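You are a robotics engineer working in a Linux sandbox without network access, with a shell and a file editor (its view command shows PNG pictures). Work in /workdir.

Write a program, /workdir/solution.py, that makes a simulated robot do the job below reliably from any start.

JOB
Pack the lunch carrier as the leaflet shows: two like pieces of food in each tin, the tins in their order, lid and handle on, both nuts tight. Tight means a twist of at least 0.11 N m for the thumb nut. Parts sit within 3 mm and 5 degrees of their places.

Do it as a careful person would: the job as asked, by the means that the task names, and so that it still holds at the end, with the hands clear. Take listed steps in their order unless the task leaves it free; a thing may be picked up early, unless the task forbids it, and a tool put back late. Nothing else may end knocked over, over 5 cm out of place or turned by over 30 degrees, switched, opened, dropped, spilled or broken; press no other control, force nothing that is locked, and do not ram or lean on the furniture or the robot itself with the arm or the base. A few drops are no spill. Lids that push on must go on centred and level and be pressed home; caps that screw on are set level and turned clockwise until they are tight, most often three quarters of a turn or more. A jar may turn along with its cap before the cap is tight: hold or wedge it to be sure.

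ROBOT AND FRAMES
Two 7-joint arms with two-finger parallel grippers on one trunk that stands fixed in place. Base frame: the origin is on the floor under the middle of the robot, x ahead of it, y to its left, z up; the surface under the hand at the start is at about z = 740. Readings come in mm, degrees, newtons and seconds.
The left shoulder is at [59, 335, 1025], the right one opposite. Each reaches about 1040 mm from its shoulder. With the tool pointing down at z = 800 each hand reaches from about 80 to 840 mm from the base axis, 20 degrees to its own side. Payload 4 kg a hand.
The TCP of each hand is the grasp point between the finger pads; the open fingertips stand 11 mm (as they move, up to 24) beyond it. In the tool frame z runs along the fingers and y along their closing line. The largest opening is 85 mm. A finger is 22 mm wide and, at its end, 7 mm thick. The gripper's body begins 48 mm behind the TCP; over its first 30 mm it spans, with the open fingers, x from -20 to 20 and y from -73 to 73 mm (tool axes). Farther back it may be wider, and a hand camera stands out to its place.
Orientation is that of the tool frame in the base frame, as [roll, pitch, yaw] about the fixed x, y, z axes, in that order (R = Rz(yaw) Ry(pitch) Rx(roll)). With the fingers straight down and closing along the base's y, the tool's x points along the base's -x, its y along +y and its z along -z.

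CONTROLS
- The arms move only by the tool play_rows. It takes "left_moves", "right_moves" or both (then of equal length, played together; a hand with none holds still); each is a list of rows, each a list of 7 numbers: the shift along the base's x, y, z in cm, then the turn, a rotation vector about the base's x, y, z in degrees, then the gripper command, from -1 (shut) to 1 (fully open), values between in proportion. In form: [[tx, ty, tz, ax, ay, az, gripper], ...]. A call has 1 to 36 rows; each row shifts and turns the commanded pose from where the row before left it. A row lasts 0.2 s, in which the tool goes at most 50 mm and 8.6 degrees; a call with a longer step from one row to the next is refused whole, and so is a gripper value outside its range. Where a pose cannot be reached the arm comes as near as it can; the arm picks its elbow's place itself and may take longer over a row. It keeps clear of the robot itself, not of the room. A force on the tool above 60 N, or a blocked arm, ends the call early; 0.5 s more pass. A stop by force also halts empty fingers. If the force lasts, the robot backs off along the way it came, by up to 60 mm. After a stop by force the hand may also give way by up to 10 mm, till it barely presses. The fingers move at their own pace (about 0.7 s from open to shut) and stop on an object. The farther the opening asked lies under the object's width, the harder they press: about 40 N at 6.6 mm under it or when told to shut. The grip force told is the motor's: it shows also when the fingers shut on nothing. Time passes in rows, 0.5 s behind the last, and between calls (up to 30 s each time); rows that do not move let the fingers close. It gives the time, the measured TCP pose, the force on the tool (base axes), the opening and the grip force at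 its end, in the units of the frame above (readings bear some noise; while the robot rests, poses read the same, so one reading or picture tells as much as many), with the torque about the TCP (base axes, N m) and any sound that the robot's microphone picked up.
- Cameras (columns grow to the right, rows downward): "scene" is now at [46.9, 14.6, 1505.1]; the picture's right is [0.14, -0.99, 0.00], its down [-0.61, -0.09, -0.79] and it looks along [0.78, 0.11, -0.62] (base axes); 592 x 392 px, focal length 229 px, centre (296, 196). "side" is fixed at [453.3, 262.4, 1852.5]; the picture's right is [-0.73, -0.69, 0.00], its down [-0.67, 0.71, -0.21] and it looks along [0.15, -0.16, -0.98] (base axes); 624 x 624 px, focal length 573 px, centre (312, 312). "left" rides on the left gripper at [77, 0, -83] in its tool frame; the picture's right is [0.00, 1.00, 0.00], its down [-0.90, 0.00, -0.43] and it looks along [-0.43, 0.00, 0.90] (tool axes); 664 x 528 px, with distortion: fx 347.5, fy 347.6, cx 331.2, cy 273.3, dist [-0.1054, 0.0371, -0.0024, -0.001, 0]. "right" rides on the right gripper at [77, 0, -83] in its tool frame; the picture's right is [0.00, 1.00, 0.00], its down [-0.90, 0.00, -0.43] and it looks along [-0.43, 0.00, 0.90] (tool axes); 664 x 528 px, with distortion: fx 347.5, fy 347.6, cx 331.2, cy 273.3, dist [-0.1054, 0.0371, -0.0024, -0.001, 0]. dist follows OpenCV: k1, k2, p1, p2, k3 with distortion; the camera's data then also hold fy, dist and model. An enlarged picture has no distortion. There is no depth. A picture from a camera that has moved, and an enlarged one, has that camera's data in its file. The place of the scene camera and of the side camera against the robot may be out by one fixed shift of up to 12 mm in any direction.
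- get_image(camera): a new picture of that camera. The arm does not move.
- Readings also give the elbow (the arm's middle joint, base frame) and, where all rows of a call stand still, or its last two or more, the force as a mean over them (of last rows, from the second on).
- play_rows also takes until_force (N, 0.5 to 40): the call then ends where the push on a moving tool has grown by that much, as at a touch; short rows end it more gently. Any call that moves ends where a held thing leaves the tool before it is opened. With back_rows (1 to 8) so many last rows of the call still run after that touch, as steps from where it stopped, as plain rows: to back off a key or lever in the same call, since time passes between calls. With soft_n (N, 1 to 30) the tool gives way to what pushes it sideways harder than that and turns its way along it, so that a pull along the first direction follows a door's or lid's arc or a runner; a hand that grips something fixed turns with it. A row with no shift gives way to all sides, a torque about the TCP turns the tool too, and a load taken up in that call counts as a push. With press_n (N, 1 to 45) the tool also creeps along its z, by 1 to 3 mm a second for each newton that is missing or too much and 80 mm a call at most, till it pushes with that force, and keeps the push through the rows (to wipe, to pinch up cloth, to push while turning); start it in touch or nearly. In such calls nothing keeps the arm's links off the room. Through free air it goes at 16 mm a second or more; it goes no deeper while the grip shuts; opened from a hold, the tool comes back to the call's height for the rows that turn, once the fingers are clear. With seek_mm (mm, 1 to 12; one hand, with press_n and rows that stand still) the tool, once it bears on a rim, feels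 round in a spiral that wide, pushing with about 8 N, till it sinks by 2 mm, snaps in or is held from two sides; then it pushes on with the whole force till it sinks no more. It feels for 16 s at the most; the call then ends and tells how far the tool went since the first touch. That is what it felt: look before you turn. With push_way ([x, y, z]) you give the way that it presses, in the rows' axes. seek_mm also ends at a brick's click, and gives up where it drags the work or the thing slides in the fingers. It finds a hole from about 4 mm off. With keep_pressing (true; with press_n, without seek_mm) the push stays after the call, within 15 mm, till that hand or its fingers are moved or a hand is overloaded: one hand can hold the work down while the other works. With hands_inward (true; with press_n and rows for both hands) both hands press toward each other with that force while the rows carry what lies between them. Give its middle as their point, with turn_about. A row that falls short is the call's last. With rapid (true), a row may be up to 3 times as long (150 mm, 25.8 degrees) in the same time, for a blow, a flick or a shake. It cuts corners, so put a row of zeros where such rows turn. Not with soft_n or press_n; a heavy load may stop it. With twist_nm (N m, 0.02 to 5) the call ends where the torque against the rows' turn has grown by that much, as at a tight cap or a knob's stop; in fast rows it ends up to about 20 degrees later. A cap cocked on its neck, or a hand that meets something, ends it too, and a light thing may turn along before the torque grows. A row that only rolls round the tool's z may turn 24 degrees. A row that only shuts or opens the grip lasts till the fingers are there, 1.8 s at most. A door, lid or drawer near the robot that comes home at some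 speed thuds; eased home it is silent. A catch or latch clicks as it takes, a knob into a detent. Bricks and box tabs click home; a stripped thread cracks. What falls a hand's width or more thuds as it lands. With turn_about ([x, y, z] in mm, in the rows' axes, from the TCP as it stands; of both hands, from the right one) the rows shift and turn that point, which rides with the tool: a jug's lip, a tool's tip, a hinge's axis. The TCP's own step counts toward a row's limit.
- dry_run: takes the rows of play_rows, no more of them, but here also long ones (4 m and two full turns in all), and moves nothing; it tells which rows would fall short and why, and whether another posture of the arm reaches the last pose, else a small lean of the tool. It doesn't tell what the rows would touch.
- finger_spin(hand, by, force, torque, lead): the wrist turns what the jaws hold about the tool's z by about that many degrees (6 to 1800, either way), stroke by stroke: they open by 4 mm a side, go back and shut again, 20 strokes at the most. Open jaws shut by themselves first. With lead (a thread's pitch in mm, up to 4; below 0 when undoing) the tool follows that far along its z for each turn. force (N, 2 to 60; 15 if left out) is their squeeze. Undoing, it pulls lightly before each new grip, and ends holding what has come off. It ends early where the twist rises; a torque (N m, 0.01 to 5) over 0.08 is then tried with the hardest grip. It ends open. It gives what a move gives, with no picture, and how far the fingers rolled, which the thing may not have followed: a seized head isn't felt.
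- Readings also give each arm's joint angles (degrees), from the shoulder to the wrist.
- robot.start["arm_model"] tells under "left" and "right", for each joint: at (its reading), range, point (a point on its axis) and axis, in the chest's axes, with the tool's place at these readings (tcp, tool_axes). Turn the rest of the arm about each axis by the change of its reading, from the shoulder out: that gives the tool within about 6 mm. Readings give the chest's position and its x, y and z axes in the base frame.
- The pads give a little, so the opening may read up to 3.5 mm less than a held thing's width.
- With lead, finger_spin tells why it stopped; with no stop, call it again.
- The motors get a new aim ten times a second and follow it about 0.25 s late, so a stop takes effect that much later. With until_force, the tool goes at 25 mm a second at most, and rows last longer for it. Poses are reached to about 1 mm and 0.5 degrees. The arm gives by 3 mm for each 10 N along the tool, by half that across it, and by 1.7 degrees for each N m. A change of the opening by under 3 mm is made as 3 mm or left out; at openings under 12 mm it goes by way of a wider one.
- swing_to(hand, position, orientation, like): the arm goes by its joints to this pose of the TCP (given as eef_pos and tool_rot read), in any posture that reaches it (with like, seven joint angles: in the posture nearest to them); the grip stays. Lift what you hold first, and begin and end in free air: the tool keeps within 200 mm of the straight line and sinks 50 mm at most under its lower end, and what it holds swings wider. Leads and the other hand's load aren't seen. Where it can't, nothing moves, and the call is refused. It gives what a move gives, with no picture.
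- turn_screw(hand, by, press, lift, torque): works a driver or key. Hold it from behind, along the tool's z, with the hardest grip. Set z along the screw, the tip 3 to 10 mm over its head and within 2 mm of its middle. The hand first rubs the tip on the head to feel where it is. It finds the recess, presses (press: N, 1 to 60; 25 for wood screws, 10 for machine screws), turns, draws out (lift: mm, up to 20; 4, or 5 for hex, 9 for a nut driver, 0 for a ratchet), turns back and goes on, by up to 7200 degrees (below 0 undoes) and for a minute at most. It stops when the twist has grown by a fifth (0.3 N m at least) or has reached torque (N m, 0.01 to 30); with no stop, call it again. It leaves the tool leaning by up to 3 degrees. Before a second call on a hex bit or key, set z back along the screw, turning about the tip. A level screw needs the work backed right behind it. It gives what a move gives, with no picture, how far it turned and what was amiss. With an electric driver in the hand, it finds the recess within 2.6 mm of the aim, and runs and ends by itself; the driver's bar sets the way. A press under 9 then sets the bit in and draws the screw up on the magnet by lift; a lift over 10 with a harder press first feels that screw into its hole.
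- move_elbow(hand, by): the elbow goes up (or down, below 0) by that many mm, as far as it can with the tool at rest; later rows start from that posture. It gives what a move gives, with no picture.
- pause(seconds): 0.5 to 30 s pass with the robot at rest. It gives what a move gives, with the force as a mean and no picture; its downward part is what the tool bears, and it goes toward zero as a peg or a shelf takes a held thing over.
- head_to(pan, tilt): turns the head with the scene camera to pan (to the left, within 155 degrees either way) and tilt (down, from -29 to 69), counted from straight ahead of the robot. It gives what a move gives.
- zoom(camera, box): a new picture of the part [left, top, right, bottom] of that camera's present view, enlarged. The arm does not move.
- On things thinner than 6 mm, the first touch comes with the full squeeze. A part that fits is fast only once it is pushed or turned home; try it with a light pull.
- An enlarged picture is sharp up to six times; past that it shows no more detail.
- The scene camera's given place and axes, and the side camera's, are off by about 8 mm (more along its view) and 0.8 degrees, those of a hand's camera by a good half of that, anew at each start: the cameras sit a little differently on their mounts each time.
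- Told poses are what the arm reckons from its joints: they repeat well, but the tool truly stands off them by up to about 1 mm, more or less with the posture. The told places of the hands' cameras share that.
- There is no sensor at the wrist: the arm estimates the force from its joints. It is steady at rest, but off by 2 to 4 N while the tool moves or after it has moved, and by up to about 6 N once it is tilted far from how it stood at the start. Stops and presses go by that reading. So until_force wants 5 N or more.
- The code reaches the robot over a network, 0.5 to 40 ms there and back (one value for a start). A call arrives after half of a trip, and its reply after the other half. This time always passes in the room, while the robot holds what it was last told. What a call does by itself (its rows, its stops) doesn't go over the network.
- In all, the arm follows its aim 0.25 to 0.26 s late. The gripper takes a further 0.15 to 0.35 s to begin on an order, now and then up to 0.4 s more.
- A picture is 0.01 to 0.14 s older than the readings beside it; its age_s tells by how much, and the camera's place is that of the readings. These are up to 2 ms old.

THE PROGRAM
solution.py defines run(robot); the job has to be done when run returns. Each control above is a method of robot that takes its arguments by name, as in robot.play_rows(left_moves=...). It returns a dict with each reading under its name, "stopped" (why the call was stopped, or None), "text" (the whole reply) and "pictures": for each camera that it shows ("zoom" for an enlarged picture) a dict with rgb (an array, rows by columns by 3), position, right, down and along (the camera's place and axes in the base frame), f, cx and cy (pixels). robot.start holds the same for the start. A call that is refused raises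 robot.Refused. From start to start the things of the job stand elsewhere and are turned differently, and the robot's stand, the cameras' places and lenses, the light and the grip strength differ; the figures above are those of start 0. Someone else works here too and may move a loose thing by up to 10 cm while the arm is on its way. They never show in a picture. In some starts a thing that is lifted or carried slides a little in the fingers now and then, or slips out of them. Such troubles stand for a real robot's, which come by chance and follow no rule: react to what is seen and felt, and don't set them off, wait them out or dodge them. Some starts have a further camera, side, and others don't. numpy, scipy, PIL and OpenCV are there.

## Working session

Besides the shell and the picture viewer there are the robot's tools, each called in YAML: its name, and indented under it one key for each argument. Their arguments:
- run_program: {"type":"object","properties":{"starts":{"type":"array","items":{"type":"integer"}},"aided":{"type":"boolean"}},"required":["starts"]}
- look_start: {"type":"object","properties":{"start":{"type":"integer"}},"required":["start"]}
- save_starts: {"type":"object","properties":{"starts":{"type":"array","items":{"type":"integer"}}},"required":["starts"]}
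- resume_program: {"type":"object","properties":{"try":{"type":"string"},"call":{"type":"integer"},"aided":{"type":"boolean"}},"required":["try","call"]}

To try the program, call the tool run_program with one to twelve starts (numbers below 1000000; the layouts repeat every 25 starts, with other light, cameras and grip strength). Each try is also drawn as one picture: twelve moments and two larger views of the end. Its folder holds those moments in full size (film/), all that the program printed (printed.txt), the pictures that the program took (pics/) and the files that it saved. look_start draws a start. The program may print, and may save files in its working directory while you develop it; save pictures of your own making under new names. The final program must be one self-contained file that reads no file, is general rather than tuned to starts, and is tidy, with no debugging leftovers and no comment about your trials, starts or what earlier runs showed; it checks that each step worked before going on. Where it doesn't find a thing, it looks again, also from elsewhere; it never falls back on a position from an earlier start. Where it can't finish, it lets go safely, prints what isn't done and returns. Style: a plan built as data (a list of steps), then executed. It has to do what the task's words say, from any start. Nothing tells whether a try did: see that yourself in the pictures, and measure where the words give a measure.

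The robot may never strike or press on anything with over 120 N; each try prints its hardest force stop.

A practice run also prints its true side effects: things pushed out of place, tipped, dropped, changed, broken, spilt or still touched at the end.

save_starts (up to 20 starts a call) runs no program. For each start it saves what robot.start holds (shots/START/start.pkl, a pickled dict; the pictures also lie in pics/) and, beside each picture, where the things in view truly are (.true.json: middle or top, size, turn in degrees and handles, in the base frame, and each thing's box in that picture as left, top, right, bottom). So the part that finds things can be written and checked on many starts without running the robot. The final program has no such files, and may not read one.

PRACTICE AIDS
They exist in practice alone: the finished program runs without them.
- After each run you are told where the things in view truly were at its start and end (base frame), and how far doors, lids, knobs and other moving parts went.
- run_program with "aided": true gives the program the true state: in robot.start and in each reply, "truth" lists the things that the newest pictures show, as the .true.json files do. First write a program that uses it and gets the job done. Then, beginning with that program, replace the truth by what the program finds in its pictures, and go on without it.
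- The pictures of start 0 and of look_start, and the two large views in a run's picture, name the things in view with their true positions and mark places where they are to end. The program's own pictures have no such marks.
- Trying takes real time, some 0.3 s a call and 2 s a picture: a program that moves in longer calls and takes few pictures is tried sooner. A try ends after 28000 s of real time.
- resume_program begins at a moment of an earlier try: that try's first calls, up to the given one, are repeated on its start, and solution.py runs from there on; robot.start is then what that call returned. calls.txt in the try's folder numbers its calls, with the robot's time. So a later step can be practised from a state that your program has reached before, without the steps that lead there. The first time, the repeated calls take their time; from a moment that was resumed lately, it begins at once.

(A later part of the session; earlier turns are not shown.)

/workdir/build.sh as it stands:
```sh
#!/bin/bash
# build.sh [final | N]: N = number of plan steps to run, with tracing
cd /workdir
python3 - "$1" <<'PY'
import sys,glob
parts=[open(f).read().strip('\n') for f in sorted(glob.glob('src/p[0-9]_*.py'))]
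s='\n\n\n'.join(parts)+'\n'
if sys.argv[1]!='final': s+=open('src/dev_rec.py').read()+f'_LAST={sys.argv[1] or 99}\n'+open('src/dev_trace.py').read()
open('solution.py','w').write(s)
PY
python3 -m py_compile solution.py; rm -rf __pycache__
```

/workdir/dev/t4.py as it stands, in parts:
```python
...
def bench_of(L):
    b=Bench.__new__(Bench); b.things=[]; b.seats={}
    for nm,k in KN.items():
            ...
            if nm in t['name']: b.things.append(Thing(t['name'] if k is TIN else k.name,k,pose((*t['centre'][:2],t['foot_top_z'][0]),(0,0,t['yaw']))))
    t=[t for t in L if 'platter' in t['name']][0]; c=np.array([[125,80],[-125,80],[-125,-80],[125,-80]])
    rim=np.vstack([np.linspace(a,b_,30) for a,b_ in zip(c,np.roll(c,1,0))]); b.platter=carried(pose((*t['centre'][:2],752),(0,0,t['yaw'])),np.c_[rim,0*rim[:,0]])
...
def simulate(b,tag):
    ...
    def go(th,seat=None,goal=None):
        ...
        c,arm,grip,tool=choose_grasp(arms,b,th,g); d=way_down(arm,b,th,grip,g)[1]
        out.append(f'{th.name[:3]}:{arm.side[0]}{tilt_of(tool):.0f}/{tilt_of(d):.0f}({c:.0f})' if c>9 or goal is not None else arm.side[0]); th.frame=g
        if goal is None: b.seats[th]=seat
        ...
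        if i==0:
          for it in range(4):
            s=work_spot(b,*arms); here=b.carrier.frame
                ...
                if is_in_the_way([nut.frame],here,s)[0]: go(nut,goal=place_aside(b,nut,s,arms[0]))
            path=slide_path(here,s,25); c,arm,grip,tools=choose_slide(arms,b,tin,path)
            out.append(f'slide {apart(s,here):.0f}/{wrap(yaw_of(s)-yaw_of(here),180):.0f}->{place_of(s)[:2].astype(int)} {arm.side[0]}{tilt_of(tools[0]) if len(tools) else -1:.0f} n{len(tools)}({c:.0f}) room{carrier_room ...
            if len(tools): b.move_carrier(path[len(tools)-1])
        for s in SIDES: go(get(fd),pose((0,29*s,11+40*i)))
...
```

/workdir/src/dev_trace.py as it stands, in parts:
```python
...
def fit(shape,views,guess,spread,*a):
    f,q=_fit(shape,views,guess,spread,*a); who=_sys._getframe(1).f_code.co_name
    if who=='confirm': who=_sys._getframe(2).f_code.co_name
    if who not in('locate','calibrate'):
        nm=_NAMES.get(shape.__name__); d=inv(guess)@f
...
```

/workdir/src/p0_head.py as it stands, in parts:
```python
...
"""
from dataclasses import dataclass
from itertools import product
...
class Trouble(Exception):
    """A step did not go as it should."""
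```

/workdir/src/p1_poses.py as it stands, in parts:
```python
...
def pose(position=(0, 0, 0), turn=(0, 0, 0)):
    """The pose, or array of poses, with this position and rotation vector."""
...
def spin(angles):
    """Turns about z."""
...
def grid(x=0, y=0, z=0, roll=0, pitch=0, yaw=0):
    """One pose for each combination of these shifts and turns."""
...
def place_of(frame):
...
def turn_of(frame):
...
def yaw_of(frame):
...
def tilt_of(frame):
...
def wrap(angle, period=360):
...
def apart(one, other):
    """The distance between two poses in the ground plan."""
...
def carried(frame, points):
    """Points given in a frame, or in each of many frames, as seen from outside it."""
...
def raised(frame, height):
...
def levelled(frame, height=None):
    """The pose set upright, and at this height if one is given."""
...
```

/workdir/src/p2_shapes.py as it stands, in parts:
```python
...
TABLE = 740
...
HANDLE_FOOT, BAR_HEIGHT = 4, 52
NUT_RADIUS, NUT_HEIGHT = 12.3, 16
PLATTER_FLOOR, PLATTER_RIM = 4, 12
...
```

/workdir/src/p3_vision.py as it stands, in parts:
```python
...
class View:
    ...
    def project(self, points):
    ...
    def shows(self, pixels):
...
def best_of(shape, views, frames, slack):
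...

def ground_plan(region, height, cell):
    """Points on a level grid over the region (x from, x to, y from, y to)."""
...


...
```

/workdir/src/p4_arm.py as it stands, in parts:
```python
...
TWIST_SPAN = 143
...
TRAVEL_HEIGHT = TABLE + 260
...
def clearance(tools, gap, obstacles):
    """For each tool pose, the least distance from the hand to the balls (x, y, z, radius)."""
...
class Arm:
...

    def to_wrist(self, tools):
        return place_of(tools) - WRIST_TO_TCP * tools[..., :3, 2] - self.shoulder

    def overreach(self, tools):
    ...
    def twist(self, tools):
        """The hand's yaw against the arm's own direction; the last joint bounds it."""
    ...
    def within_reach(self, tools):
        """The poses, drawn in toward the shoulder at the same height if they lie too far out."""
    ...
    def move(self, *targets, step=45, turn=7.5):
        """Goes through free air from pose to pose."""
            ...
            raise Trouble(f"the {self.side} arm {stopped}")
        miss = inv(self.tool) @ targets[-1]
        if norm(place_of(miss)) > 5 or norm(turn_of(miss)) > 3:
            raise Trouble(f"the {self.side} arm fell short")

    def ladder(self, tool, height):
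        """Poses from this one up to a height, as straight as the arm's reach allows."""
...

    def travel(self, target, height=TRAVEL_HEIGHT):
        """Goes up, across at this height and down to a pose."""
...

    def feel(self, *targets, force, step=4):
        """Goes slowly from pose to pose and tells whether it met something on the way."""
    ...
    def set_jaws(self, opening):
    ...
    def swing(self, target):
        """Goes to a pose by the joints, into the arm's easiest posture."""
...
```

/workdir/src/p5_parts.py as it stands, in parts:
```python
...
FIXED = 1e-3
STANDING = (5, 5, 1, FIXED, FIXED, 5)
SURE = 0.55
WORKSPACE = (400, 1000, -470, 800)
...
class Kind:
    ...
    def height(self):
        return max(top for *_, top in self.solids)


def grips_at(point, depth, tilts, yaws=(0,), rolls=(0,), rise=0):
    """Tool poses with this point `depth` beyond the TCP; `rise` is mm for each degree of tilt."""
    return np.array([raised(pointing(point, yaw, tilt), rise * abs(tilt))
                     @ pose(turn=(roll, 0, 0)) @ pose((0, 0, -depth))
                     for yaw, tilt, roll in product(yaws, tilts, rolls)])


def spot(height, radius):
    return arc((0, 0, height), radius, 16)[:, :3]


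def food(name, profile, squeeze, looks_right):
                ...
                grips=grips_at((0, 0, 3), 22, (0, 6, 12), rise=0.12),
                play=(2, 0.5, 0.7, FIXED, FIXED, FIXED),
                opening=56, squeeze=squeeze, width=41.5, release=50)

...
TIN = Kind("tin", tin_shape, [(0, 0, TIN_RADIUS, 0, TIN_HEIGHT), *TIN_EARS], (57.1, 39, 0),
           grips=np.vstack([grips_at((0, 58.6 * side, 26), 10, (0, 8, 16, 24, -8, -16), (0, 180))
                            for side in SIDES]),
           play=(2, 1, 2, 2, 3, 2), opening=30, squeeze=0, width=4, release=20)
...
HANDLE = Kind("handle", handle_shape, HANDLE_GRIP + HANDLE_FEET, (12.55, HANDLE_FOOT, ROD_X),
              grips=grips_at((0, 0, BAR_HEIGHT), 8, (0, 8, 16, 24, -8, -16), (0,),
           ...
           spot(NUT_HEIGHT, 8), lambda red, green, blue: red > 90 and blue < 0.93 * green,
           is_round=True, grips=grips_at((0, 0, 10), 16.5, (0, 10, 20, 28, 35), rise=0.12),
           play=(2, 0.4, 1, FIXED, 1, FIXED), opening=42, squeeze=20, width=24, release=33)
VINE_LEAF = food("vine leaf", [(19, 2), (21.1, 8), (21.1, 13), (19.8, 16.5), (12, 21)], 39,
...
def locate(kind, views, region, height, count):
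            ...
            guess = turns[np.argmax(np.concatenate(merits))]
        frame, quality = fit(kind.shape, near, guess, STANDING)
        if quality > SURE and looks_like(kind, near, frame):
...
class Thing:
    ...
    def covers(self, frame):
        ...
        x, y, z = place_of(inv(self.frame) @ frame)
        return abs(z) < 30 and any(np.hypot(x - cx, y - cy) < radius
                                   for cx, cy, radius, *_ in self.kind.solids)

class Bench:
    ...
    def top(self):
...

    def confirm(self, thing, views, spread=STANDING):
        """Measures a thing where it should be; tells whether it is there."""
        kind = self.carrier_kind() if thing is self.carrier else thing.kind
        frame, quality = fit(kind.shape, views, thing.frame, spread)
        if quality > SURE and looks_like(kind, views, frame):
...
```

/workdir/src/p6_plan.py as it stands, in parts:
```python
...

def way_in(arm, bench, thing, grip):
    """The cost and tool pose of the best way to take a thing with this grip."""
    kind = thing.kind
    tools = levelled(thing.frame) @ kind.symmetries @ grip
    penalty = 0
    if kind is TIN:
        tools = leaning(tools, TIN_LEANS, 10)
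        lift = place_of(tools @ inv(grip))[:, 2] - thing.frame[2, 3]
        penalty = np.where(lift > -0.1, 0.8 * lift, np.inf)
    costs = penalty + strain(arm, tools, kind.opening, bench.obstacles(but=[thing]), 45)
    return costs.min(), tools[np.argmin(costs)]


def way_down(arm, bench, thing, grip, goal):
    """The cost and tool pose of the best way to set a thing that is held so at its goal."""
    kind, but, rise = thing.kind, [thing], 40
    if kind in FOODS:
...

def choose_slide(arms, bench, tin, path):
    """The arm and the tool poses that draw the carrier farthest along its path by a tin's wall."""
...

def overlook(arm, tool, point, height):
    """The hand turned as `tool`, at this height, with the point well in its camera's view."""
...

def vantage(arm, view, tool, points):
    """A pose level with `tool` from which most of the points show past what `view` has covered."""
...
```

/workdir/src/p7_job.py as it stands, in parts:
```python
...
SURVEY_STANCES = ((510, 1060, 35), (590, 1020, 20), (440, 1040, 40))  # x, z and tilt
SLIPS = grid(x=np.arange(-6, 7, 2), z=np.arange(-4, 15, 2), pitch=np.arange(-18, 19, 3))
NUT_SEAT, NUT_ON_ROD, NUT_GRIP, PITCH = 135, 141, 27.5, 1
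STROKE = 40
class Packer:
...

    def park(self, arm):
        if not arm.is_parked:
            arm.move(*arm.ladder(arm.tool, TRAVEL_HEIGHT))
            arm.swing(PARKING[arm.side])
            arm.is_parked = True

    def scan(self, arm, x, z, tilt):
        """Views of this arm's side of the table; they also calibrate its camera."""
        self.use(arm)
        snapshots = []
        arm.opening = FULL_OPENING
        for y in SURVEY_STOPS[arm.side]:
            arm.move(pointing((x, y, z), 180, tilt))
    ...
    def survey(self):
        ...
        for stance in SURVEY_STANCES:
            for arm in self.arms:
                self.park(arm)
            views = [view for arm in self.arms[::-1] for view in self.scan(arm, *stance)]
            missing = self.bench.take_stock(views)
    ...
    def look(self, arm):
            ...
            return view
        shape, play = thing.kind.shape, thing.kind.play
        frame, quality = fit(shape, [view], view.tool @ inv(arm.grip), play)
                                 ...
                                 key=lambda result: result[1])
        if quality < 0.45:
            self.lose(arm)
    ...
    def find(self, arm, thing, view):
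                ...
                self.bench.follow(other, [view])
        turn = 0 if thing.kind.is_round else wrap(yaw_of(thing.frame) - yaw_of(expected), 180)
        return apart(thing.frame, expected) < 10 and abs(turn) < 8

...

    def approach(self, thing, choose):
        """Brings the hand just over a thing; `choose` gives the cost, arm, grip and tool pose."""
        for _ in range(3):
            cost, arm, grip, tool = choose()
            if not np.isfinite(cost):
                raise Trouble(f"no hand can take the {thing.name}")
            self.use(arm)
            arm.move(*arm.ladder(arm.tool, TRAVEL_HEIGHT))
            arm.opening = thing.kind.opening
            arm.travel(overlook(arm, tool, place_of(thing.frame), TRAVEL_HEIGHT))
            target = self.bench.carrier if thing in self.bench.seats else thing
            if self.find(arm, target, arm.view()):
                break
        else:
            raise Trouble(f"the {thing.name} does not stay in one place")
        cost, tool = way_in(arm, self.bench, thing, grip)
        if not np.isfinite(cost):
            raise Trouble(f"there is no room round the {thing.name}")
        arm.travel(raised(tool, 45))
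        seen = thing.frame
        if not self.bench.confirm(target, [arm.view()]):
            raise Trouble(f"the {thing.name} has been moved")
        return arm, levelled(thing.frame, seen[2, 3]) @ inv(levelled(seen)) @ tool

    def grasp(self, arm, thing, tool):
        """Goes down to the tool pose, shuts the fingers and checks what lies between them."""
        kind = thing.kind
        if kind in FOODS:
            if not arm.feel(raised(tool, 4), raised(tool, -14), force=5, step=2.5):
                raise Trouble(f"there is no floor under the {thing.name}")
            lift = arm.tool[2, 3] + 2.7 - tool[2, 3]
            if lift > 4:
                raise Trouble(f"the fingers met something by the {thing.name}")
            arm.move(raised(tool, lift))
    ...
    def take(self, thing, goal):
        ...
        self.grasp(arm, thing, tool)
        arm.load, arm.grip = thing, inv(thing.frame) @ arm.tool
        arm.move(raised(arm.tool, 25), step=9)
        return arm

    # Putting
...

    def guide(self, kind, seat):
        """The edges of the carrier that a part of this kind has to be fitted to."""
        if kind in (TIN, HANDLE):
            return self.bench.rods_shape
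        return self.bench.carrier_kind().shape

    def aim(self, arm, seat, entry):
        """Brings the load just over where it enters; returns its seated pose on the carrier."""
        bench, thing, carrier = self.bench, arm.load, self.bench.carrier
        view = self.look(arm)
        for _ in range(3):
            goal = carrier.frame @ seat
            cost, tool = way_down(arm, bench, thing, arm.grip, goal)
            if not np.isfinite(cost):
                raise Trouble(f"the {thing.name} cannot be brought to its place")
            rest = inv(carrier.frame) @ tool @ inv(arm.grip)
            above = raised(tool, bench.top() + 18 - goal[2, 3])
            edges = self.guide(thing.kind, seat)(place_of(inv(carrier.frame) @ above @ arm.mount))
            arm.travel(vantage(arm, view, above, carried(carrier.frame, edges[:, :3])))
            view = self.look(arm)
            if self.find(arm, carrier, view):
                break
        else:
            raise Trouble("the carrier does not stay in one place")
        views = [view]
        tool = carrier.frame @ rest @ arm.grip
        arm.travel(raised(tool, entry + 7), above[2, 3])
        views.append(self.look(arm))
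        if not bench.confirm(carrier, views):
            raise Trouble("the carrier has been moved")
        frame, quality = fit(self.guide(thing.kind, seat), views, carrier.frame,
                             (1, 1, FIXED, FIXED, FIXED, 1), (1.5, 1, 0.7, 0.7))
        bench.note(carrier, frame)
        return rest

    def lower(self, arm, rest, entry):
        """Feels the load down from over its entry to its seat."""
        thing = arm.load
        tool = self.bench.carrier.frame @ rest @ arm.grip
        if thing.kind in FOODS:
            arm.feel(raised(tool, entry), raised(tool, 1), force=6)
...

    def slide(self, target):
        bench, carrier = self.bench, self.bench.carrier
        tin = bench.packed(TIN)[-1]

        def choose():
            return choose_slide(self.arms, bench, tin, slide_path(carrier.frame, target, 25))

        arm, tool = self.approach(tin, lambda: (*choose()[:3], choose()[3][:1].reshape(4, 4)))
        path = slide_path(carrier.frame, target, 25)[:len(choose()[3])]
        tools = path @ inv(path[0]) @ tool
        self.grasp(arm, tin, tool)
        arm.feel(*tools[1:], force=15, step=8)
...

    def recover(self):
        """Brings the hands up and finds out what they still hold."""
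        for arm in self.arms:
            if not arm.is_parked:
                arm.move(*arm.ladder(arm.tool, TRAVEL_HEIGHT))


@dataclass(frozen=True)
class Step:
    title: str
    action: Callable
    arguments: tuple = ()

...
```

View /workdir/dev/m1.png

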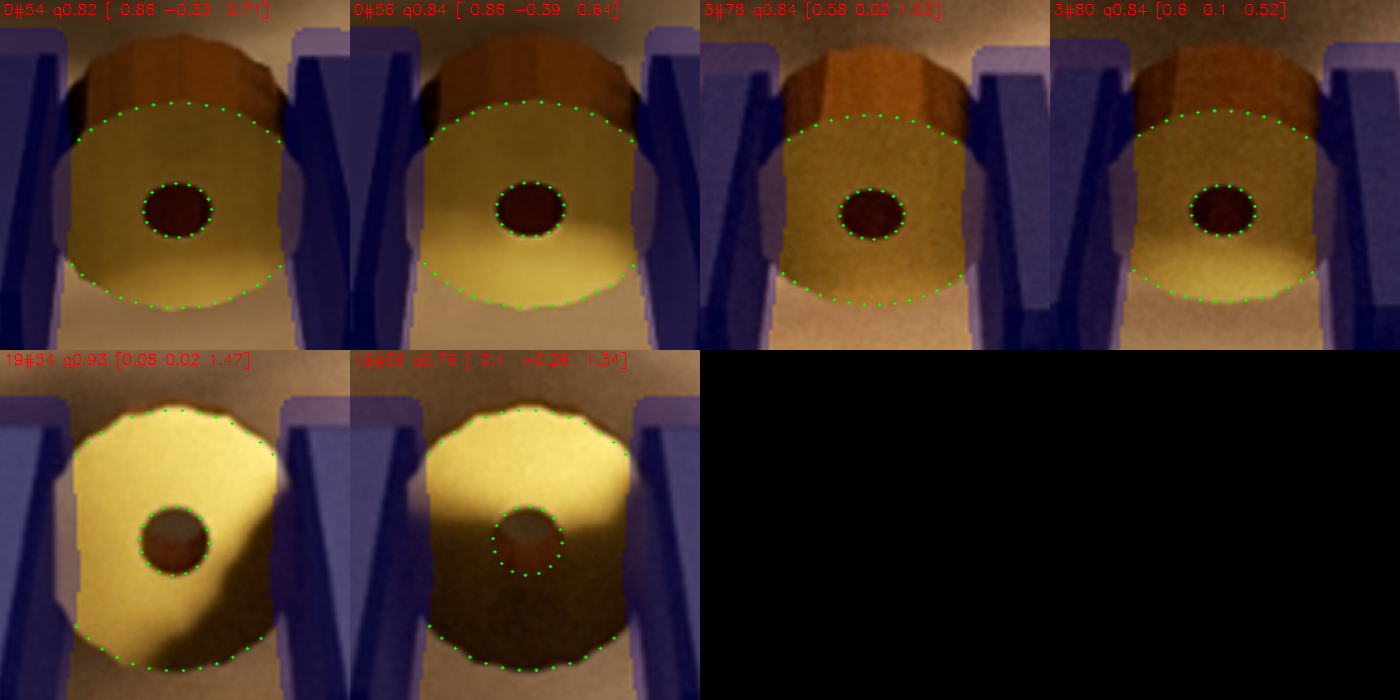

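```bash
cd /workdir && python3 - <<'EOF'
def sub(p,pairs):
    s=open(p).read()
    for a,b in pairs:
        assert s.count(a)==1,(p,a,s.count(a)); s=s.replace(a,b)
    open(p,'w').write(s)
def between(p,a,b,new):
    s=open(p).read(); i=s.index(a); j=s.index(b,i) if b else len(s); open(p,'w').write(s[:i]+new+s[j:])
sub('src/p2_shapes.py',[("12.3, 16","12.4, 16")])
sub('src/p3_vision.py',[('''def ground_plan(''','''def settle(shape, views, guess, spread):
    """Like `fit`, but from the best of many poses over the spread's x, y and yaw."""
    x, y, yaw = (step * np.arange(-int(spread[axis]), int(spread[axis]) + 1)
                 for axis, step in ((0, 1.5), (1, 1.5), (5, 1.5)))
    start = best_of(shape, views, guess @ grid(x, y, yaw=yaw), 0.7)
    return fit(shape, views, start, spread, (2, 1.2, 0.8, 0.8))


def ground_plan(''')])
sub('src/p5_parts.py',[("STANDING = (5, 5, 1, FIXED, FIXED, 5)\n",""),
('''        return max(top for *_, top in self.solids)
''','''        return max(top for *_, top in self.solids)

    @property
    def standing(self):
        """How far a pose of it on a floor may be out; a small thing does not show its height."""
        return 5, 5, 1 if self.height > 28 else FIXED, FIXED, FIXED, FIXED if self.is_round else 5

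    @property
    def slips(self):
        """The ways in which it may have slid or swung between the pads, in the tool frame."""
        x, _, z, _, pitch, _ = self.play
        steps = grid(np.arange(-3, 4) * x, z=np.arange(-2, 8) * z, pitch=np.arange(-6, 7) * pitch)
        return pose((0, 0, 12)) @ steps @ pose((0, 0, -12))
'''),
("fit(kind.shape, near, guess, STANDING)","fit(kind.shape, near, guess, kind.standing)"),
("play=(2, 0.5, 0.7, FIXED, FIXED, FIXED)","play=(FIXED, FIXED, 1, FIXED, FIXED, FIXED)"),
("(0, 10, 20, 28, 35), rise=0.12)","(22, 28, 35), rise=0.12)"),
("play=(2, 0.4, 1, FIXED, 1, FIXED)","play=(1.5, 0.4, 1, FIXED, 1, FIXED)"),
("        return abs(z) < 30 and any(np.hypot(x - cx, y - cy) < radius\n                                   for","        return -30 < z < 3 and any(np.hypot(x - cx, y - cy) < radius\n                                   for"),
("def confirm(self, thing, views, spread=STANDING):","def confirm(self, thing, views):"),
("fit(kind.shape, views, thing.frame, spread)","settle(kind.shape, views, thing.frame, kind.standing)"),
])
between('src/p6_plan.py','def way_in(','def way_down(','''def way_in(arm, bench, thing, grip):
    """The cost and tool pose of the best way to take a thing with this grip."""
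    kind, but, penalty = thing.kind, [thing], 0
    tools = levelled(thing.frame) @ kind.symmetries @ grip
    if kind is TIN:
        tools = leaning(tools, TIN_LEANS, 10)
        lift = place_of(tools @ inv(grip))[:, 2] - thing.frame[2, 3]
        penalty = np.where(lift > -0.1, 0.8 * lift, np.inf)
    elif kind in FOODS and bench.floor_under(thing.frame) > TABLE + PLATTER_FLOOR:
        along_divider = spin(yaw_of(bench.carrier.frame) + np.array([90, 270]))
        tools, but = pose(place_of(thing.frame)) @ along_divider @ grip, [thing, *bench.seats]
    costs = penalty + strain(arm, tools, kind.opening, bench.obstacles(but), 45)
    return costs.min(), tools[np.argmin(costs)]


''')
between('src/p6_plan.py','def choose_slide(','def overlook(','''def slide_tools(arm, bench, tool, target):
    """The tool poses that draw the carrier toward its target, as far as the arm can go."""
    path = slide_path(bench.carrier.frame, target, 25)
    tools = path @ inv(path[0]) @ tool
    others = bench.obstacles(but=[bench.carrier, *bench.seats])
    able = ((arm.overreach(raised(tools, 45)) < 0) & (np.abs(arm.twist(tools) - 180) < TWIST_SPAN)
            & (clearance(tools, TIN.release, others) > 5))
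    return tools[:np.argmin(np.append(able, False))]


def choose_slide(arms, bench, tin, target):
    """The cost, arm, grip and tool pose for drawing the carrier along by a tin's wall."""
    options = []
    for arm, grip in product(arms, TIN.grips):
        tool = levelled(tin.frame) @ grip
        count = len(slide_tools(arm, bench, tool, target))
        cost = strain(arm, tool[None], TIN.opening, bench.obstacles(but=[tin]), 45)[0]
        cost += 1.6 * (25 - count) + 2 * arm.is_parked
        options.append((cost if count > 1 else np.inf, arm, grip, tool))
    return min(options, key=lambda option: option[0])


''')
p='src/p7_job.py'
sub(p,[("SLIPS = grid(x=np.arange(-6, 7, 2), z=np.arange(-4, 15, 2), pitch=np.arange(-18, 19, 3))\n","")])
between(p,'    def park(self','    def scan(','''    def park(self, arm):
        if not arm.is_parked:
            arm.travel(PARKING[arm.side])
            arm.is_parked = True

    def reset(self, arm):
        """Parks an empty hand with its arm in an easy posture."""
        arm.move(*arm.ladder(arm.tool, TRAVEL_HEIGHT + 30))
        arm.swing(PARKING[arm.side])
        arm.is_parked = True

''')
sub(p,[('''            for arm in self.arms:
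                self.park(arm)
            views''','''            for arm in self.arms:
                self.reset(arm)
            views''')])
between(p,'        shape, play = thing.kind.shape','        if quality < 0.45:','''        kind = thing.kind
        slipped = best_of(kind.shape, [view], view.tool @ kind.slips @ inv(arm.grip), 0.7)
        frame, quality = fit(kind.shape, [view], view.tool @ inv(arm.grip), kind.play)
        other, merit = fit(kind.shape, [view], slipped, kind.play, (2, 1.2, 0.8, 0.8))
        if merit > quality + 0.03:
            frame, quality = other, merit
''')
between(p,'    def approach(','    def grasp(','''    def approach(self, thing, choose):
        """Brings a hand just over a thing; `choose` gives the cost, arm, grip and tool pose.

        Returns the arm and the tool pose in which it is to shut.
        """
        bench = self.bench
        body = bench.carrier if thing in bench.seats else thing
        for _ in range(3):
            cost, arm, grip, tool = choose()
            if not np.isfinite(cost):
                raise Trouble(f"no hand can take the {thing.name}")
            self.use(arm)
            arm.rise()
            arm.opening = thing.kind.opening
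            arm.travel(overlook(arm, tool, place_of(thing.frame), TRAVEL_HEIGHT))
            planned, views = levelled(thing.frame), [arm.view()]
            if self.find(arm, body, views[0]):
                break
        else:
            raise Trouble(f"the {thing.name} does not stay in one place")
        if thing.kind.is_round:
            planned = pose(place_of(planned)) @ spin(yaw_of(tool @ inv(grip)))
            thing.frame = pose(place_of(thing.frame)) @ spin(yaw_of(planned))
        hold = inv(planned) @ tool
        arm.travel(raised(thing.frame @ hold, 45))
        view = arm.view()
        if not (bench.confirm(body, [view]) and bench.confirm(body, [*views, view])):
            raise Trouble(f"the {thing.name} has been moved")
        return arm, thing.frame @ hold

''')
sub(p,[("        return apart(thing.frame, expected) < 10 and abs(turn) < 8","        return apart(thing.frame, expected) < 10 and abs(turn) < 8 and arm.is_at(here)"),
("        turn = 0 if thing.kind.is_round else wrap(yaw_of(thing.frame) - yaw_of(expected), 180)","        turn = 0 if thing.kind.is_round else wrap(yaw_of(thing.frame) - yaw_of(expected))"),
("        arm.load, arm.grip = thing, inv(thing.frame) @ arm.tool\n","""        arm.load, arm.grip = thing, inv(thing.frame) @ arm.tool
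        if thing.kind.is_round:
            arm.grip = pose((0, -arm.grip[1, 3], 0)) @ arm.grip
"""),
])
between(p,'    def guide(','    # Steps','''    def guide(self, kind, seat):
        """The edges of the carrier that a part of this kind has to be fitted to."""
        if kind is NUT:
            return lambda eye: self.bench.rods_shape(eye, [np.sign(seat[0, 3])])
        return self.bench.rods_shape if kind in (TIN, HANDLE) else self.bench.carrier_kind().shape

    def aim(self, arm, seat, entry):
        """Brings the load just over where it enters; returns its seated pose on the carrier."""
        bench, thing, carrier = self.bench, arm.load, self.bench.carrier
        guide, view = self.guide(thing.kind, seat), self.look(arm)
        for _ in range(3):
            goal = carrier.frame @ seat
            cost, tool = way_down(arm, bench, thing, arm.grip, goal)
            if not np.isfinite(cost):
                raise Trouble(f"the {thing.name} cannot be brought to its place")
            rest = inv(carrier.frame) @ tool @ inv(arm.grip)
            above = raised(tool, bench.top() + 18 - goal[2, 3])
            eye = place_of(inv(carrier.frame) @ above @ arm.mount)
            edges = [shape(eye)[:, :3] for shape in (guide, bench.carrier_kind().shape)]
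            arm.travel(vantage(arm, view, above, *[carried(carrier.frame, some) for some in edges]))
            view = self.look(arm)
            if self.find(arm, carrier, view):
                break
        else:
            raise Trouble("the carrier does not stay in one place")
        arm.travel(raised(carrier.frame @ rest @ arm.grip, entry + 7), above[2, 3])
        views = [view, self.look(arm)]
        if not bench.confirm(carrier, views):
            raise Trouble("the carrier has been moved")
        spread = (1, 1, FIXED, FIXED, FIXED, FIXED if thing.kind is NUT else 1)
        bench.note(carrier, fit(guide, views, carrier.frame, spread, (2, 1.2, 0.8, 0.8))[0])
        return rest

    def lower(self, arm, rest, entry):
        """Feels the load down from over its entry to its seat."""
        thing, goal = arm.load, self.bench.carrier.frame @ rest
        tool = goal @ arm.grip
        if thing.kind in FOODS:
            arm.feel(raised(tool, entry), raised(tool, 1), force=6)
            is_down = arm.tool[2, 3] < tool[2, 3] + 4
        else:
            deep = max(entry - 10, -6)
            is_down = arm.feel(raised(tool, entry + 3), raised(tool, deep), force=5, step=2)
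            self.look(arm)
            if not is_down and tilt_of(thing.frame) < 3:
                is_down = arm.feel(raised(tool, -6), force=8, step=5)
                self.look(arm)
            is_down = is_down and thing.frame[2, 3] < goal[2, 3] + 2.5
        if not is_down:
            arm.move(raised(tool, entry + 7), step=8)
            raise Trouble(f"the {thing.name} did not go in")

    def inspect(self, arm, thing, seat):
        """Looks whether a part that has been let go sits at its seat, and notes it as packed."""
        bench, kind = self.bench, thing.kind
        height = bench.top() + 75
        arm.travel(overlook(arm, arm.tool, place_of(thing.frame), height), height)
        views = [arm.view()]
        guess = levelled(thing.frame, (bench.carrier.frame @ seat)[2, 3])
        frame, quality = settle(kind.shape, views, guess, kind.standing)
        if kind not in FOODS:
            frame, quality = fit(kind.shape, views, frame, (2, 2, 2, 2, 2, kind.standing[5]))
        bench.seats[thing] = seat
        is_there = bench.confirm(bench.carrier, views)
        error = inv(thing.frame) @ frame
        if not (is_there and quality > 0.45 and norm(place_of(error)) < 2.7 and tilt_of(error) < 2.5):
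            del bench.seats[thing]
            thing.frame = frame
            raise Trouble(f"the {thing.name} does not sit right")

''')
between(p,'    def slide(','    # Nuts','''    def slide(self, target):
        bench, carrier, tin = self.bench, self.bench.carrier, self.bench.packed(TIN)[-1]
        arm, tool = self.approach(tin, lambda: choose_slide(self.arms, bench, tin, target))
        self.grasp(arm, tin, tool)
        arm.feel(tool, *slide_tools(arm, bench, tool, target), force=15, step=8)
        bench.note(carrier, levelled(arm.tool @ inv(tool) @ carrier.frame, carrier.frame[2, 3]))
        arm.set_jaws(TIN.release)
        arm.travel(overlook(arm, arm.tool, place_of(carrier.frame), TRAVEL_HEIGHT))
        self.find(arm, carrier, arm.view())

''')
sub(p,[('''        arm.move(*arm.ladder(arm.tool, TRAVEL_HEIGHT))
        arm.opening = NUT.release''','''        arm.rise()
        arm.opening = NUT.release''')])
between(p,'    def recover(','@dataclass(frozen=True)\nclass Step','''    def recover(self):
        """Brings the hands up and finds out what they still hold."""
        for arm in self.arms:
            if arm.load:
                arm.rise()
                with suppress(Trouble):
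                    self.look(arm)
            elif not arm.is_parked:
                self.reset(arm)


''')
sub('src/p0_head.py',[("from dataclasses","from contextlib import suppress\nfrom dataclasses")])
sub('src/p4_arm.py',[('''        miss = inv(self.tool) @ targets[-1]
        if norm(place_of(miss)) > 5 or norm(turn_of(miss)) > 3:
            raise''','''        if not self.is_at(targets[-1]):
            raise'''),
('''    def to_wrist(''','''    def is_at(self, tool):
        miss = inv(self.tool) @ tool
        return norm(place_of(miss)) < 5 and norm(turn_of(miss)) < 3

    def to_wrist('''),
('''    def travel(self''','''    def rise(self):
        if self.tool[2, 3] < TRAVEL_HEIGHT - 5:
            self.move(*self.ladder(self.tool, TRAVEL_HEIGHT))

    def travel(self''')])
between('src/p6_plan.py','def vantage(',None,'''def vantage(arm, view, tool, needed, wanted):
    """A pose level with `tool` from which most of these points show past what `view` covers."""
    tools = arm.within_reach(grid(*[np.arange(-135, 136, 15)] * 2) @ tool)
    merit = -0.0012 * apart(tools, tool)
    for points, weight in ((needed, 1), (wanted, 0.5)):
        margins = np.vstack([points + shift for shift in spot(0, 8)[::4]])
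        shown = view.shows(view.project(carried(view.tool @ inv(tools), margins)))
        merit += weight * shown.mean(axis=1)
    return tools[np.argmax(merit)]
''')
sub('src/dev_trace.py',[("    if who=='confirm': who=_sys._getframe(2).f_code.co_name\n","    k=1\n    while who in('confirm','settle'): k+=1; who=_sys._getframe(k).f_code.co_name\n")])
s=open('dev/t4.py').read()
s=s.replace("b=Bench.__new__(Bench); b.things=[]; b.seats={}","b=Bench(); b.things=[]").replace("    t=[t for t in L if 'platter'","    b.carrier,*b.parts=b.things\n    t=[t for t in L if 'platter'")
s=s.replace("for it in range(4)","for it in range(1)").replace("c,arm,grip,tools=choose_slide(arms,b,tin,path)","c,arm,grip,tool=choose_slide(arms,b,tin,s); tools=slide_tools(arm,b,tool,s)").replace("b.move_carrier(path","b.note(b.carrier,path").replace("if c>9 or goal is not None else","if c>14 else")
open('dev/t4.py','w').write(s)
EOF
./build.sh; cd dev; export OMP_NUM_THREADS=1; python3 t4.py | cut -c1-150
```

```text
0 l l slide 129/-24->[606  92] l0 n25(1) room53/54 r r l l r l l r r r l l
1 l l l slide 116/-46->[606 164] l0 n25(1) room57/57 l l l l l l l l r r l l
2 l l l slide 55/-20->[606  92] l0 n25(1) room57/57 l l l l r l l r r r r l
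3 l l l slide 161/65->[618 200] l8 n25(3) room35/50 l l l l l l l l l l l l
4 l l slide 134/-28->[570 248] l0 n25(1) room33/57 l l l l l l l l l r l l
5 l slide 140/81->[594 164] l0 n25(2) room50/56 l l l l l l l l r r l r
6 l l l slide 123/-82->[594 188] l0 n25(1) room43/47 l l l l l l l l l r l l
7 l slide 28/66->[606 104] l0 n25(1) room38/50 l l l l l l l r r r r l
8 l l slide 105/-17->[570 188] l0 n25(1) room28/51 l l l l l l l l l r l l
9 l l slide 113/-19->[570 188] l0 n25(1) room46/51 l l l l l l l l l r l l
10 l l slide 195/77->[558 188] l8 n25(3) room43/49 l l l l l l l l r r l l
11 l l slide 99/-14->[618  68] l0 n25(2) room50/55 r r l l l l l r r r r r
12 l slide 76/89->[618 152] l0 n25(1) room40/47 l l l l l l l r r r l l
13 l slide 75/57->[594 128] l0 n25(1) room48/48 l l l l l l l l r r l l
14 l l slide 99/60->[618 104] l0 n25(1) room48/48 l l l l l l l r r r l l
15 l l slide 106/-16->[582 176] l0 n25(1) room44/55 l l l l l l l l r r l l
16 l l slide 203/-8->[558 164] l0 n25(2) room42/56 l l l l l l l l r r r nut:l22/22(15)
17 l l slide 62/79->[630 176] l0 n25(1) room43/56 l l l l l l l l l r l l
18 l l slide 65/-40->[630  32] l0 n25(1) room57/65 r r l l r l r r lid:r35/35(14) r r r
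19 l l slide 147/85->[570 260] l0 n25(1) room37/54 l l l l l l l l l r l l
20 l slide 38/42->[558 140] l0 n25(1) room80/83 l l l l l l l r l r l l
21 l slide 117/62->[594 104] l0 n25(1) room55/55 r r l l l l l r lid:r35/35(14) r l l
22 l l l slide 152/-63->[606 140] l0 n25(2) room40/51 l l l l l l l l r r l l
23 l l slide 100/68->[630  56] l0 n25(2) room56/64 r r l l r l l r r r r nut:r28/28(17)
24 l l l slide 115/-27->[618 116] l0 n25(1) room33/51 l l l l l l l r r r r l
3.1282665729522705
```

```bash
cd /workdir && ls && cat build.sh && wc -l src/*.py && cat src/p0_head.py src/p1_poses.py src/p2_shapes.py
```

```text
build.sh
dev
pics
runs
shots
solution.py
src
start0
#!/bin/bash
# build.sh [final | N]: N = number of plan steps to run, with tracing
cd /workdir
python3 - "$1" <<'PY'
import sys,glob
parts=[open(f).read().strip('\n') for f in sorted(glob.glob('src/p[0-9]_*.py'))]
s='\n\n\n'.join(parts)+'\n'
if sys.argv[1]!='final': s+=open('src/dev_rec.py').read()+f'_LAST={sys.argv[1] or 99}\n'+open('src/dev_trace.py').read()
open('solution.py','w').write(s)
PY
python3 -m py_compile solution.py; rm -rf __pycache__
   29 src/dev_rec.py
   10 src/dev_survey.py
   30 src/dev_trace.py
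   23 src/p0_head.py
   79 src/p1_poses.py
  165 src/p2_shapes.py
  185 src/p3_vision.py
  193 src/p4_arm.py
  323 src/p5_parts.py
  173 src/p6_plan.py
  431 src/p7_job.py
 1641 total
"""Packs the three-tier lunch carrier as its leaflet shows.

The hand cameras are calibrated against the robot's own fingers and every part is found by
fitting a model of its edges to their pictures. The job is a list of steps (`PLAN`); each step
looks before it acts, checks its result and is tried again if that is not right.
Lengths are in mm, angles in degrees and forces in N. A pose is a 4 x 4 matrix.
"""
from contextlib import suppress
from dataclasses import dataclass
from itertools import product
from typing import Callable

import cv2
import numpy as np
from numpy.linalg import inv, norm
from scipy.spatial import Delaunay, cKDTree
from scipy.spatial.transform import Rotation


class Trouble(Exception):
    """A step did not go as it should."""


# ---------------------------------------------------------------------------------- poses

def pose(position=(0, 0, 0), turn=(0, 0, 0)):
    """The pose, or array of poses, with this position and rotation vector."""
    position, turn = np.broadcast_arrays(np.asarray(position, float), np.asarray(turn, float))
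    rotations = Rotation.from_rotvec(np.radians(turn).reshape(-1, 3)).as_matrix()
    result = np.zeros(position.shape[:-1] + (4, 4))
    result[..., :3, :3] = rotations.reshape(position.shape[:-1] + (3, 3))
    result[..., :3, 3] = position
    result[..., 3, 3] = 1
    return result


def spin(angles):
    """Turns about z."""
    return pose(turn=np.multiply.outer(angles, [0, 0, 1]))


def grid(x=0, y=0, z=0, roll=0, pitch=0, yaw=0):
    """One pose for each combination of these shifts and turns."""
    steps = np.stack(np.meshgrid(x, y, z, roll, pitch, yaw), -1).reshape(-1, 6)
    return pose(steps[:, :3], steps[:, 3:])


def place_of(frame):
    return frame[..., :3, 3]


def turn_of(frame):
    return Rotation.from_matrix(frame[..., :3, :3]).as_rotvec(degrees=True)


def bearing(vector):
    return np.degrees(np.arctan2(vector[..., 1], vector[..., 0]))


def yaw_of(frame):
    return bearing(frame[..., :3, 0])


def tilt_of(frame):
    return np.degrees(np.arccos(np.minimum(np.abs(frame[..., 2, 2]), 1)))


def wrap(angle, period=360):
    return (angle + period / 2) % period - period / 2


def apart(one, other):
    """The distance between two poses in the ground plan."""
    return norm((place_of(one) - place_of(other))[..., :2], axis=-1)


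def carried(frame, points):
    """Points given in a frame, or in each of many frames, as seen from outside it."""
    return points @ frame[..., :3, :3].swapaxes(-1, -2) + frame[..., None, :3, 3]


def raised(frame, height):
    return pose((0, 0, height)) @ frame


def turned(frame, turn, about=None):
    """The pose after a turn in base axes about a point, by default its own origin."""
    about = place_of(frame) if about is None else about
    return pose(about, turn) @ pose(-about) @ frame


def levelled(frame, height=None):
    """The pose set upright, and at this height if one is given."""
    x, y, z = place_of(frame)
    return pose((x, y, z if height is None else height), (0, 0, yaw_of(frame)))


def pointing(position, yaw, tilt=0):
    """A tool pose: fingers down, then tilted about their closing line toward the camera."""
    return pose(position) @ spin(yaw) @ pose(turn=(0, 180 + tilt, 0))


# ---------------------------------------------------------------------------------- shapes
# A shape lists the edges that show from `eye`, in the part's own frame (origin under its
# middle, x through the rods). A row is: point, tangent, outward normal and shade, which is
# 1 where it is brighter outward, -1 where it is darker and 0 where it may be either.

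TABLE = 740
ROD_X, ROD_TOP = 75, 146.5
FRAME_TOP = 7
TIN_RADIUS, TIN_HEIGHT, TIN_FLOOR, EAR_UNDERSIDE = 60.1, 40, 4, 28
LID_SPIGOT, LID_FACE = 6, 10
HANDLE_FOOT, BAR_HEIGHT = 4, 52
NUT_RADIUS, NUT_HEIGHT = 12.4, 16
PLATTER_FLOOR, PLATTER_RIM = 4, 12
SIDES = (1, -1)


def arc(centre, radius, count, shade=0, middle=0, sweep=360):
    angles = np.radians(middle + sweep * ((np.arange(count) + 0.5) / count - 0.5))
    outward = np.c_[np.cos(angles), np.sin(angles), np.zeros(count)]
    return np.c_[centre + radius * outward, np.cross((0, 0, 1), outward), outward,
                 np.full(count, shade)]


def segment(start, end, outward, count, shade=0):
    along = np.subtract(end, start)
    points = start + np.outer((np.arange(count) + 0.5) / count, along)
    return np.c_[points, np.tile([*along / norm(along), *outward, shade], (count, 1))]


def flanks(eye, start, end, radii, count, shade=0):
    """The two sides of a round bar."""
    axis = np.subtract(end, start) / norm(np.subtract(end, start))
    across = np.cross(axis, eye - start)
    across /= norm(across)
    return np.vstack([segment(start + side * radii[0] * across, end + side * radii[1] * across,
                              side * across, count, shade) for side in SIDES])


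def contour(eye, profile, count):
    """The outline of a convex turned body with this (radius, height) profile."""
    radii, heights = np.transpose(profile)
    sight = eye - (0, 0, heights.mean())
    across = np.cross(sight, (0.01, 0.02, 1))
    up = np.cross(across, sight)
    ring = arc((0, 0, 0), 1, count)
    outward = np.outer(ring[:, 0], across / norm(across)) + np.outer(ring[:, 1], up / norm(up))
    flat = norm(outward[:, :2], axis=1, keepdims=True)
    widest = np.argmax(flat * radii + outward[:, 2:] * heights, axis=1)
    points = np.c_[outward[:, :2] / flat * radii[widest, None], heights[widest]]
    return np.c_[points, np.cross(sight / norm(sight), outward), outward, np.zeros(count)]


def near_side(edges, eye):
    return edges[np.sum(edges[:, 6:9] * (eye - edges[:, :3]), axis=1) > 0]


def far_side(edges, eye):
    return edges[np.sum(edges[:, 6:9] * (eye - edges[:, :3]), axis=1) <= 0]


def unhidden(edges, eye, solids):
    """The edges that no upright cylinder (x, y, radius, bottom, top) hides from above."""
    for x, y, radius, bottom, top in solids:
        points, sight = edges[:, :3], eye - edges[:, :3]
        nearest = np.sum(((x, y) - points[:, :2]) * sight[:, :2], axis=1)
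        nearest /= np.sum(sight[:, :2] ** 2, axis=1) + 1e-9
        low, high = ((level - points[:, 2]) / sight[:, 2] for level in (bottom, top))
        share = np.clip(nearest, np.maximum(low, 0), high)[:, None]
        miss = norm(points[:, :2] + share * sight[:, :2] - (x, y), axis=1)
        edges = edges[(miss > radius + 1) | (high <= 0)]
    return edges


def lifted(shape, eye, height):
    edges = shape(eye - (0, 0, height))
    edges[:, 2] += height
    return edges


def pads_shape(_eye):
    """The grey strips of the open and the shut pads and the open ones' faces, in the tool frame."""
    edges = []
    for side, (face, tip) in product(SIDES, ((42.45, 10.4), (-1.5, 23.5))):
        inner, outer, root, half = face + 2.2, face + 7.3, tip - 36.3, 10.4
        near, far = side * (inner + 0.8), side * (outer - 0.8)
        edges += [
            segment((half, side * inner, root + 1), (half, side * inner, tip - 6),
                    (0, -side, 0), 20, -1),
            segment((half, side * outer, root + 1), (half, side * outer, tip - 14),
                    (0, side, 0), 16, -1),
            segment((half, near, root), (half, far, root), (0, 0, -1), 8, -1),
            segment((half, near, tip - 1.95), (half, far, tip - 1.95), (0, 0, 1), 8)]
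        if face > 0:
            edges += [
                segment((-half, side * face, root + 2), (-half, side * face, tip - 6),
                        (-1, 0, 0), 20, 1),
                segment((-6, side * face, tip), (6, side * face, tip), (0, 0, 1), 10, 1)]
    return np.vstack(edges)


def tin_shape(eye):
    top, under_rim = (0, 0, TIN_HEIGHT), (0, 0, TIN_HEIGHT - 2)
    ears = [arc((side * ROD_X, 0, 32), *ring) for side in SIDES
            for ring in ((9.55, 18, 0, 90 - 90 * side, 220), (4.1, 12))]
    return np.vstack([
        far_side(arc(top, TIN_RADIUS, 80, 1), eye),
        near_side(arc(top, 57.1, 80, -1), eye), far_side(arc(under_rim, 57.1, 80, -1), eye),
        *[segment((-48, 1.5 * side, 33), (48, 1.5 * side, 33), (0, side, 0), 16, -1)
          for side in SIDES],
        unhidden(np.vstack(ears), eye, [(0, 0, TIN_RADIUS, 0, TIN_HEIGHT)])])


def rod_shape(eye, side, bottom):
    """A rod from this height up."""
    x = side * ROD_X
    count = int(np.clip((ROD_TOP - bottom) / 3, 8, 20))
    return np.vstack([flanks(eye, (x, 0, bottom), (x, 0, ROD_TOP - 1.5), (2.9, 2.9), count),
                      far_side(arc((x, 0, ROD_TOP), 2.1, 10), eye)])


def frame_shape(eye):
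    disc = arc((0, 0, FRAME_TOP - 0.7), 62.5, 90)
    edges = [disc[np.abs(disc[:, 1]) > 12]]
    for side in SIDES:
        edges += [segment((84 * side, -8, 5), (84 * side, 8, 5), (side, 0, 0), 6),
                  rod_shape(eye, side, 25)]
        edges += [segment((65 * side, 10.6 * edge, 5), (82 * side, 10.6 * edge, 5),
                          (0, edge, 0), 6) for edge in SIDES]
    return np.vstack(edges)


def lid_shape(eye):
    rim = unhidden(arc((0, 0, LID_FACE), 60, 90), eye, [(0, 0, 11, LID_FACE, 29)])
    return np.vstack([rim, far_side(arc((0, 0, 27.7), 11.1, 24, 1), eye)])


HANDLE_GRIP = [(x, 0, 11, 42 if abs(x) < 30 else HANDLE_FOOT, 62) for x in range(-30, 31, 10)]


def handle_shape(eye):
    feet, upper = [], []
    for side in SIDES:
        ring = (side * ROD_X, 0, HANDLE_FOOT)
        feet += [arc(ring, 12.55, 24, 0, 90 - 90 * side, 210), arc(ring, 4.05, 12)]
        upper += [flanks(eye, (0, 0, BAR_HEIGHT), (24 * side, 0, BAR_HEIGHT), (9.35, 7.95), 6)]
        for edge in SIDES:
            feet.append(segment((40 * side, 14.85 * edge, HANDLE_FOOT),
                                (65 * side, 14.85 * edge, HANDLE_FOOT), (0, edge, 0), 10))
            x = side * (35.35 + 1.2 * edge)
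            upper.append(segment((x, -10, 61.8), (x, 10, 61.8), (side * edge, 0, 0), 7))
            if side * eye[0] > 50:
                upper.append(segment((36.5 * side, 10.7 * edge, 12),
                                     (36.5 * side, 10.7 * edge, 58), (0, edge, 0), 8))
    return np.vstack([unhidden(np.vstack(feet), eye, HANDLE_GRIP), *upper])


def nut_shape(eye):
    top = (0, 0, NUT_HEIGHT)
    return np.vstack([arc(top, NUT_RADIUS, 48), arc(top, 3.25, 16, 1)])


def food_shape(profile):
    return lambda eye: contour(eye, profile, 60)
```

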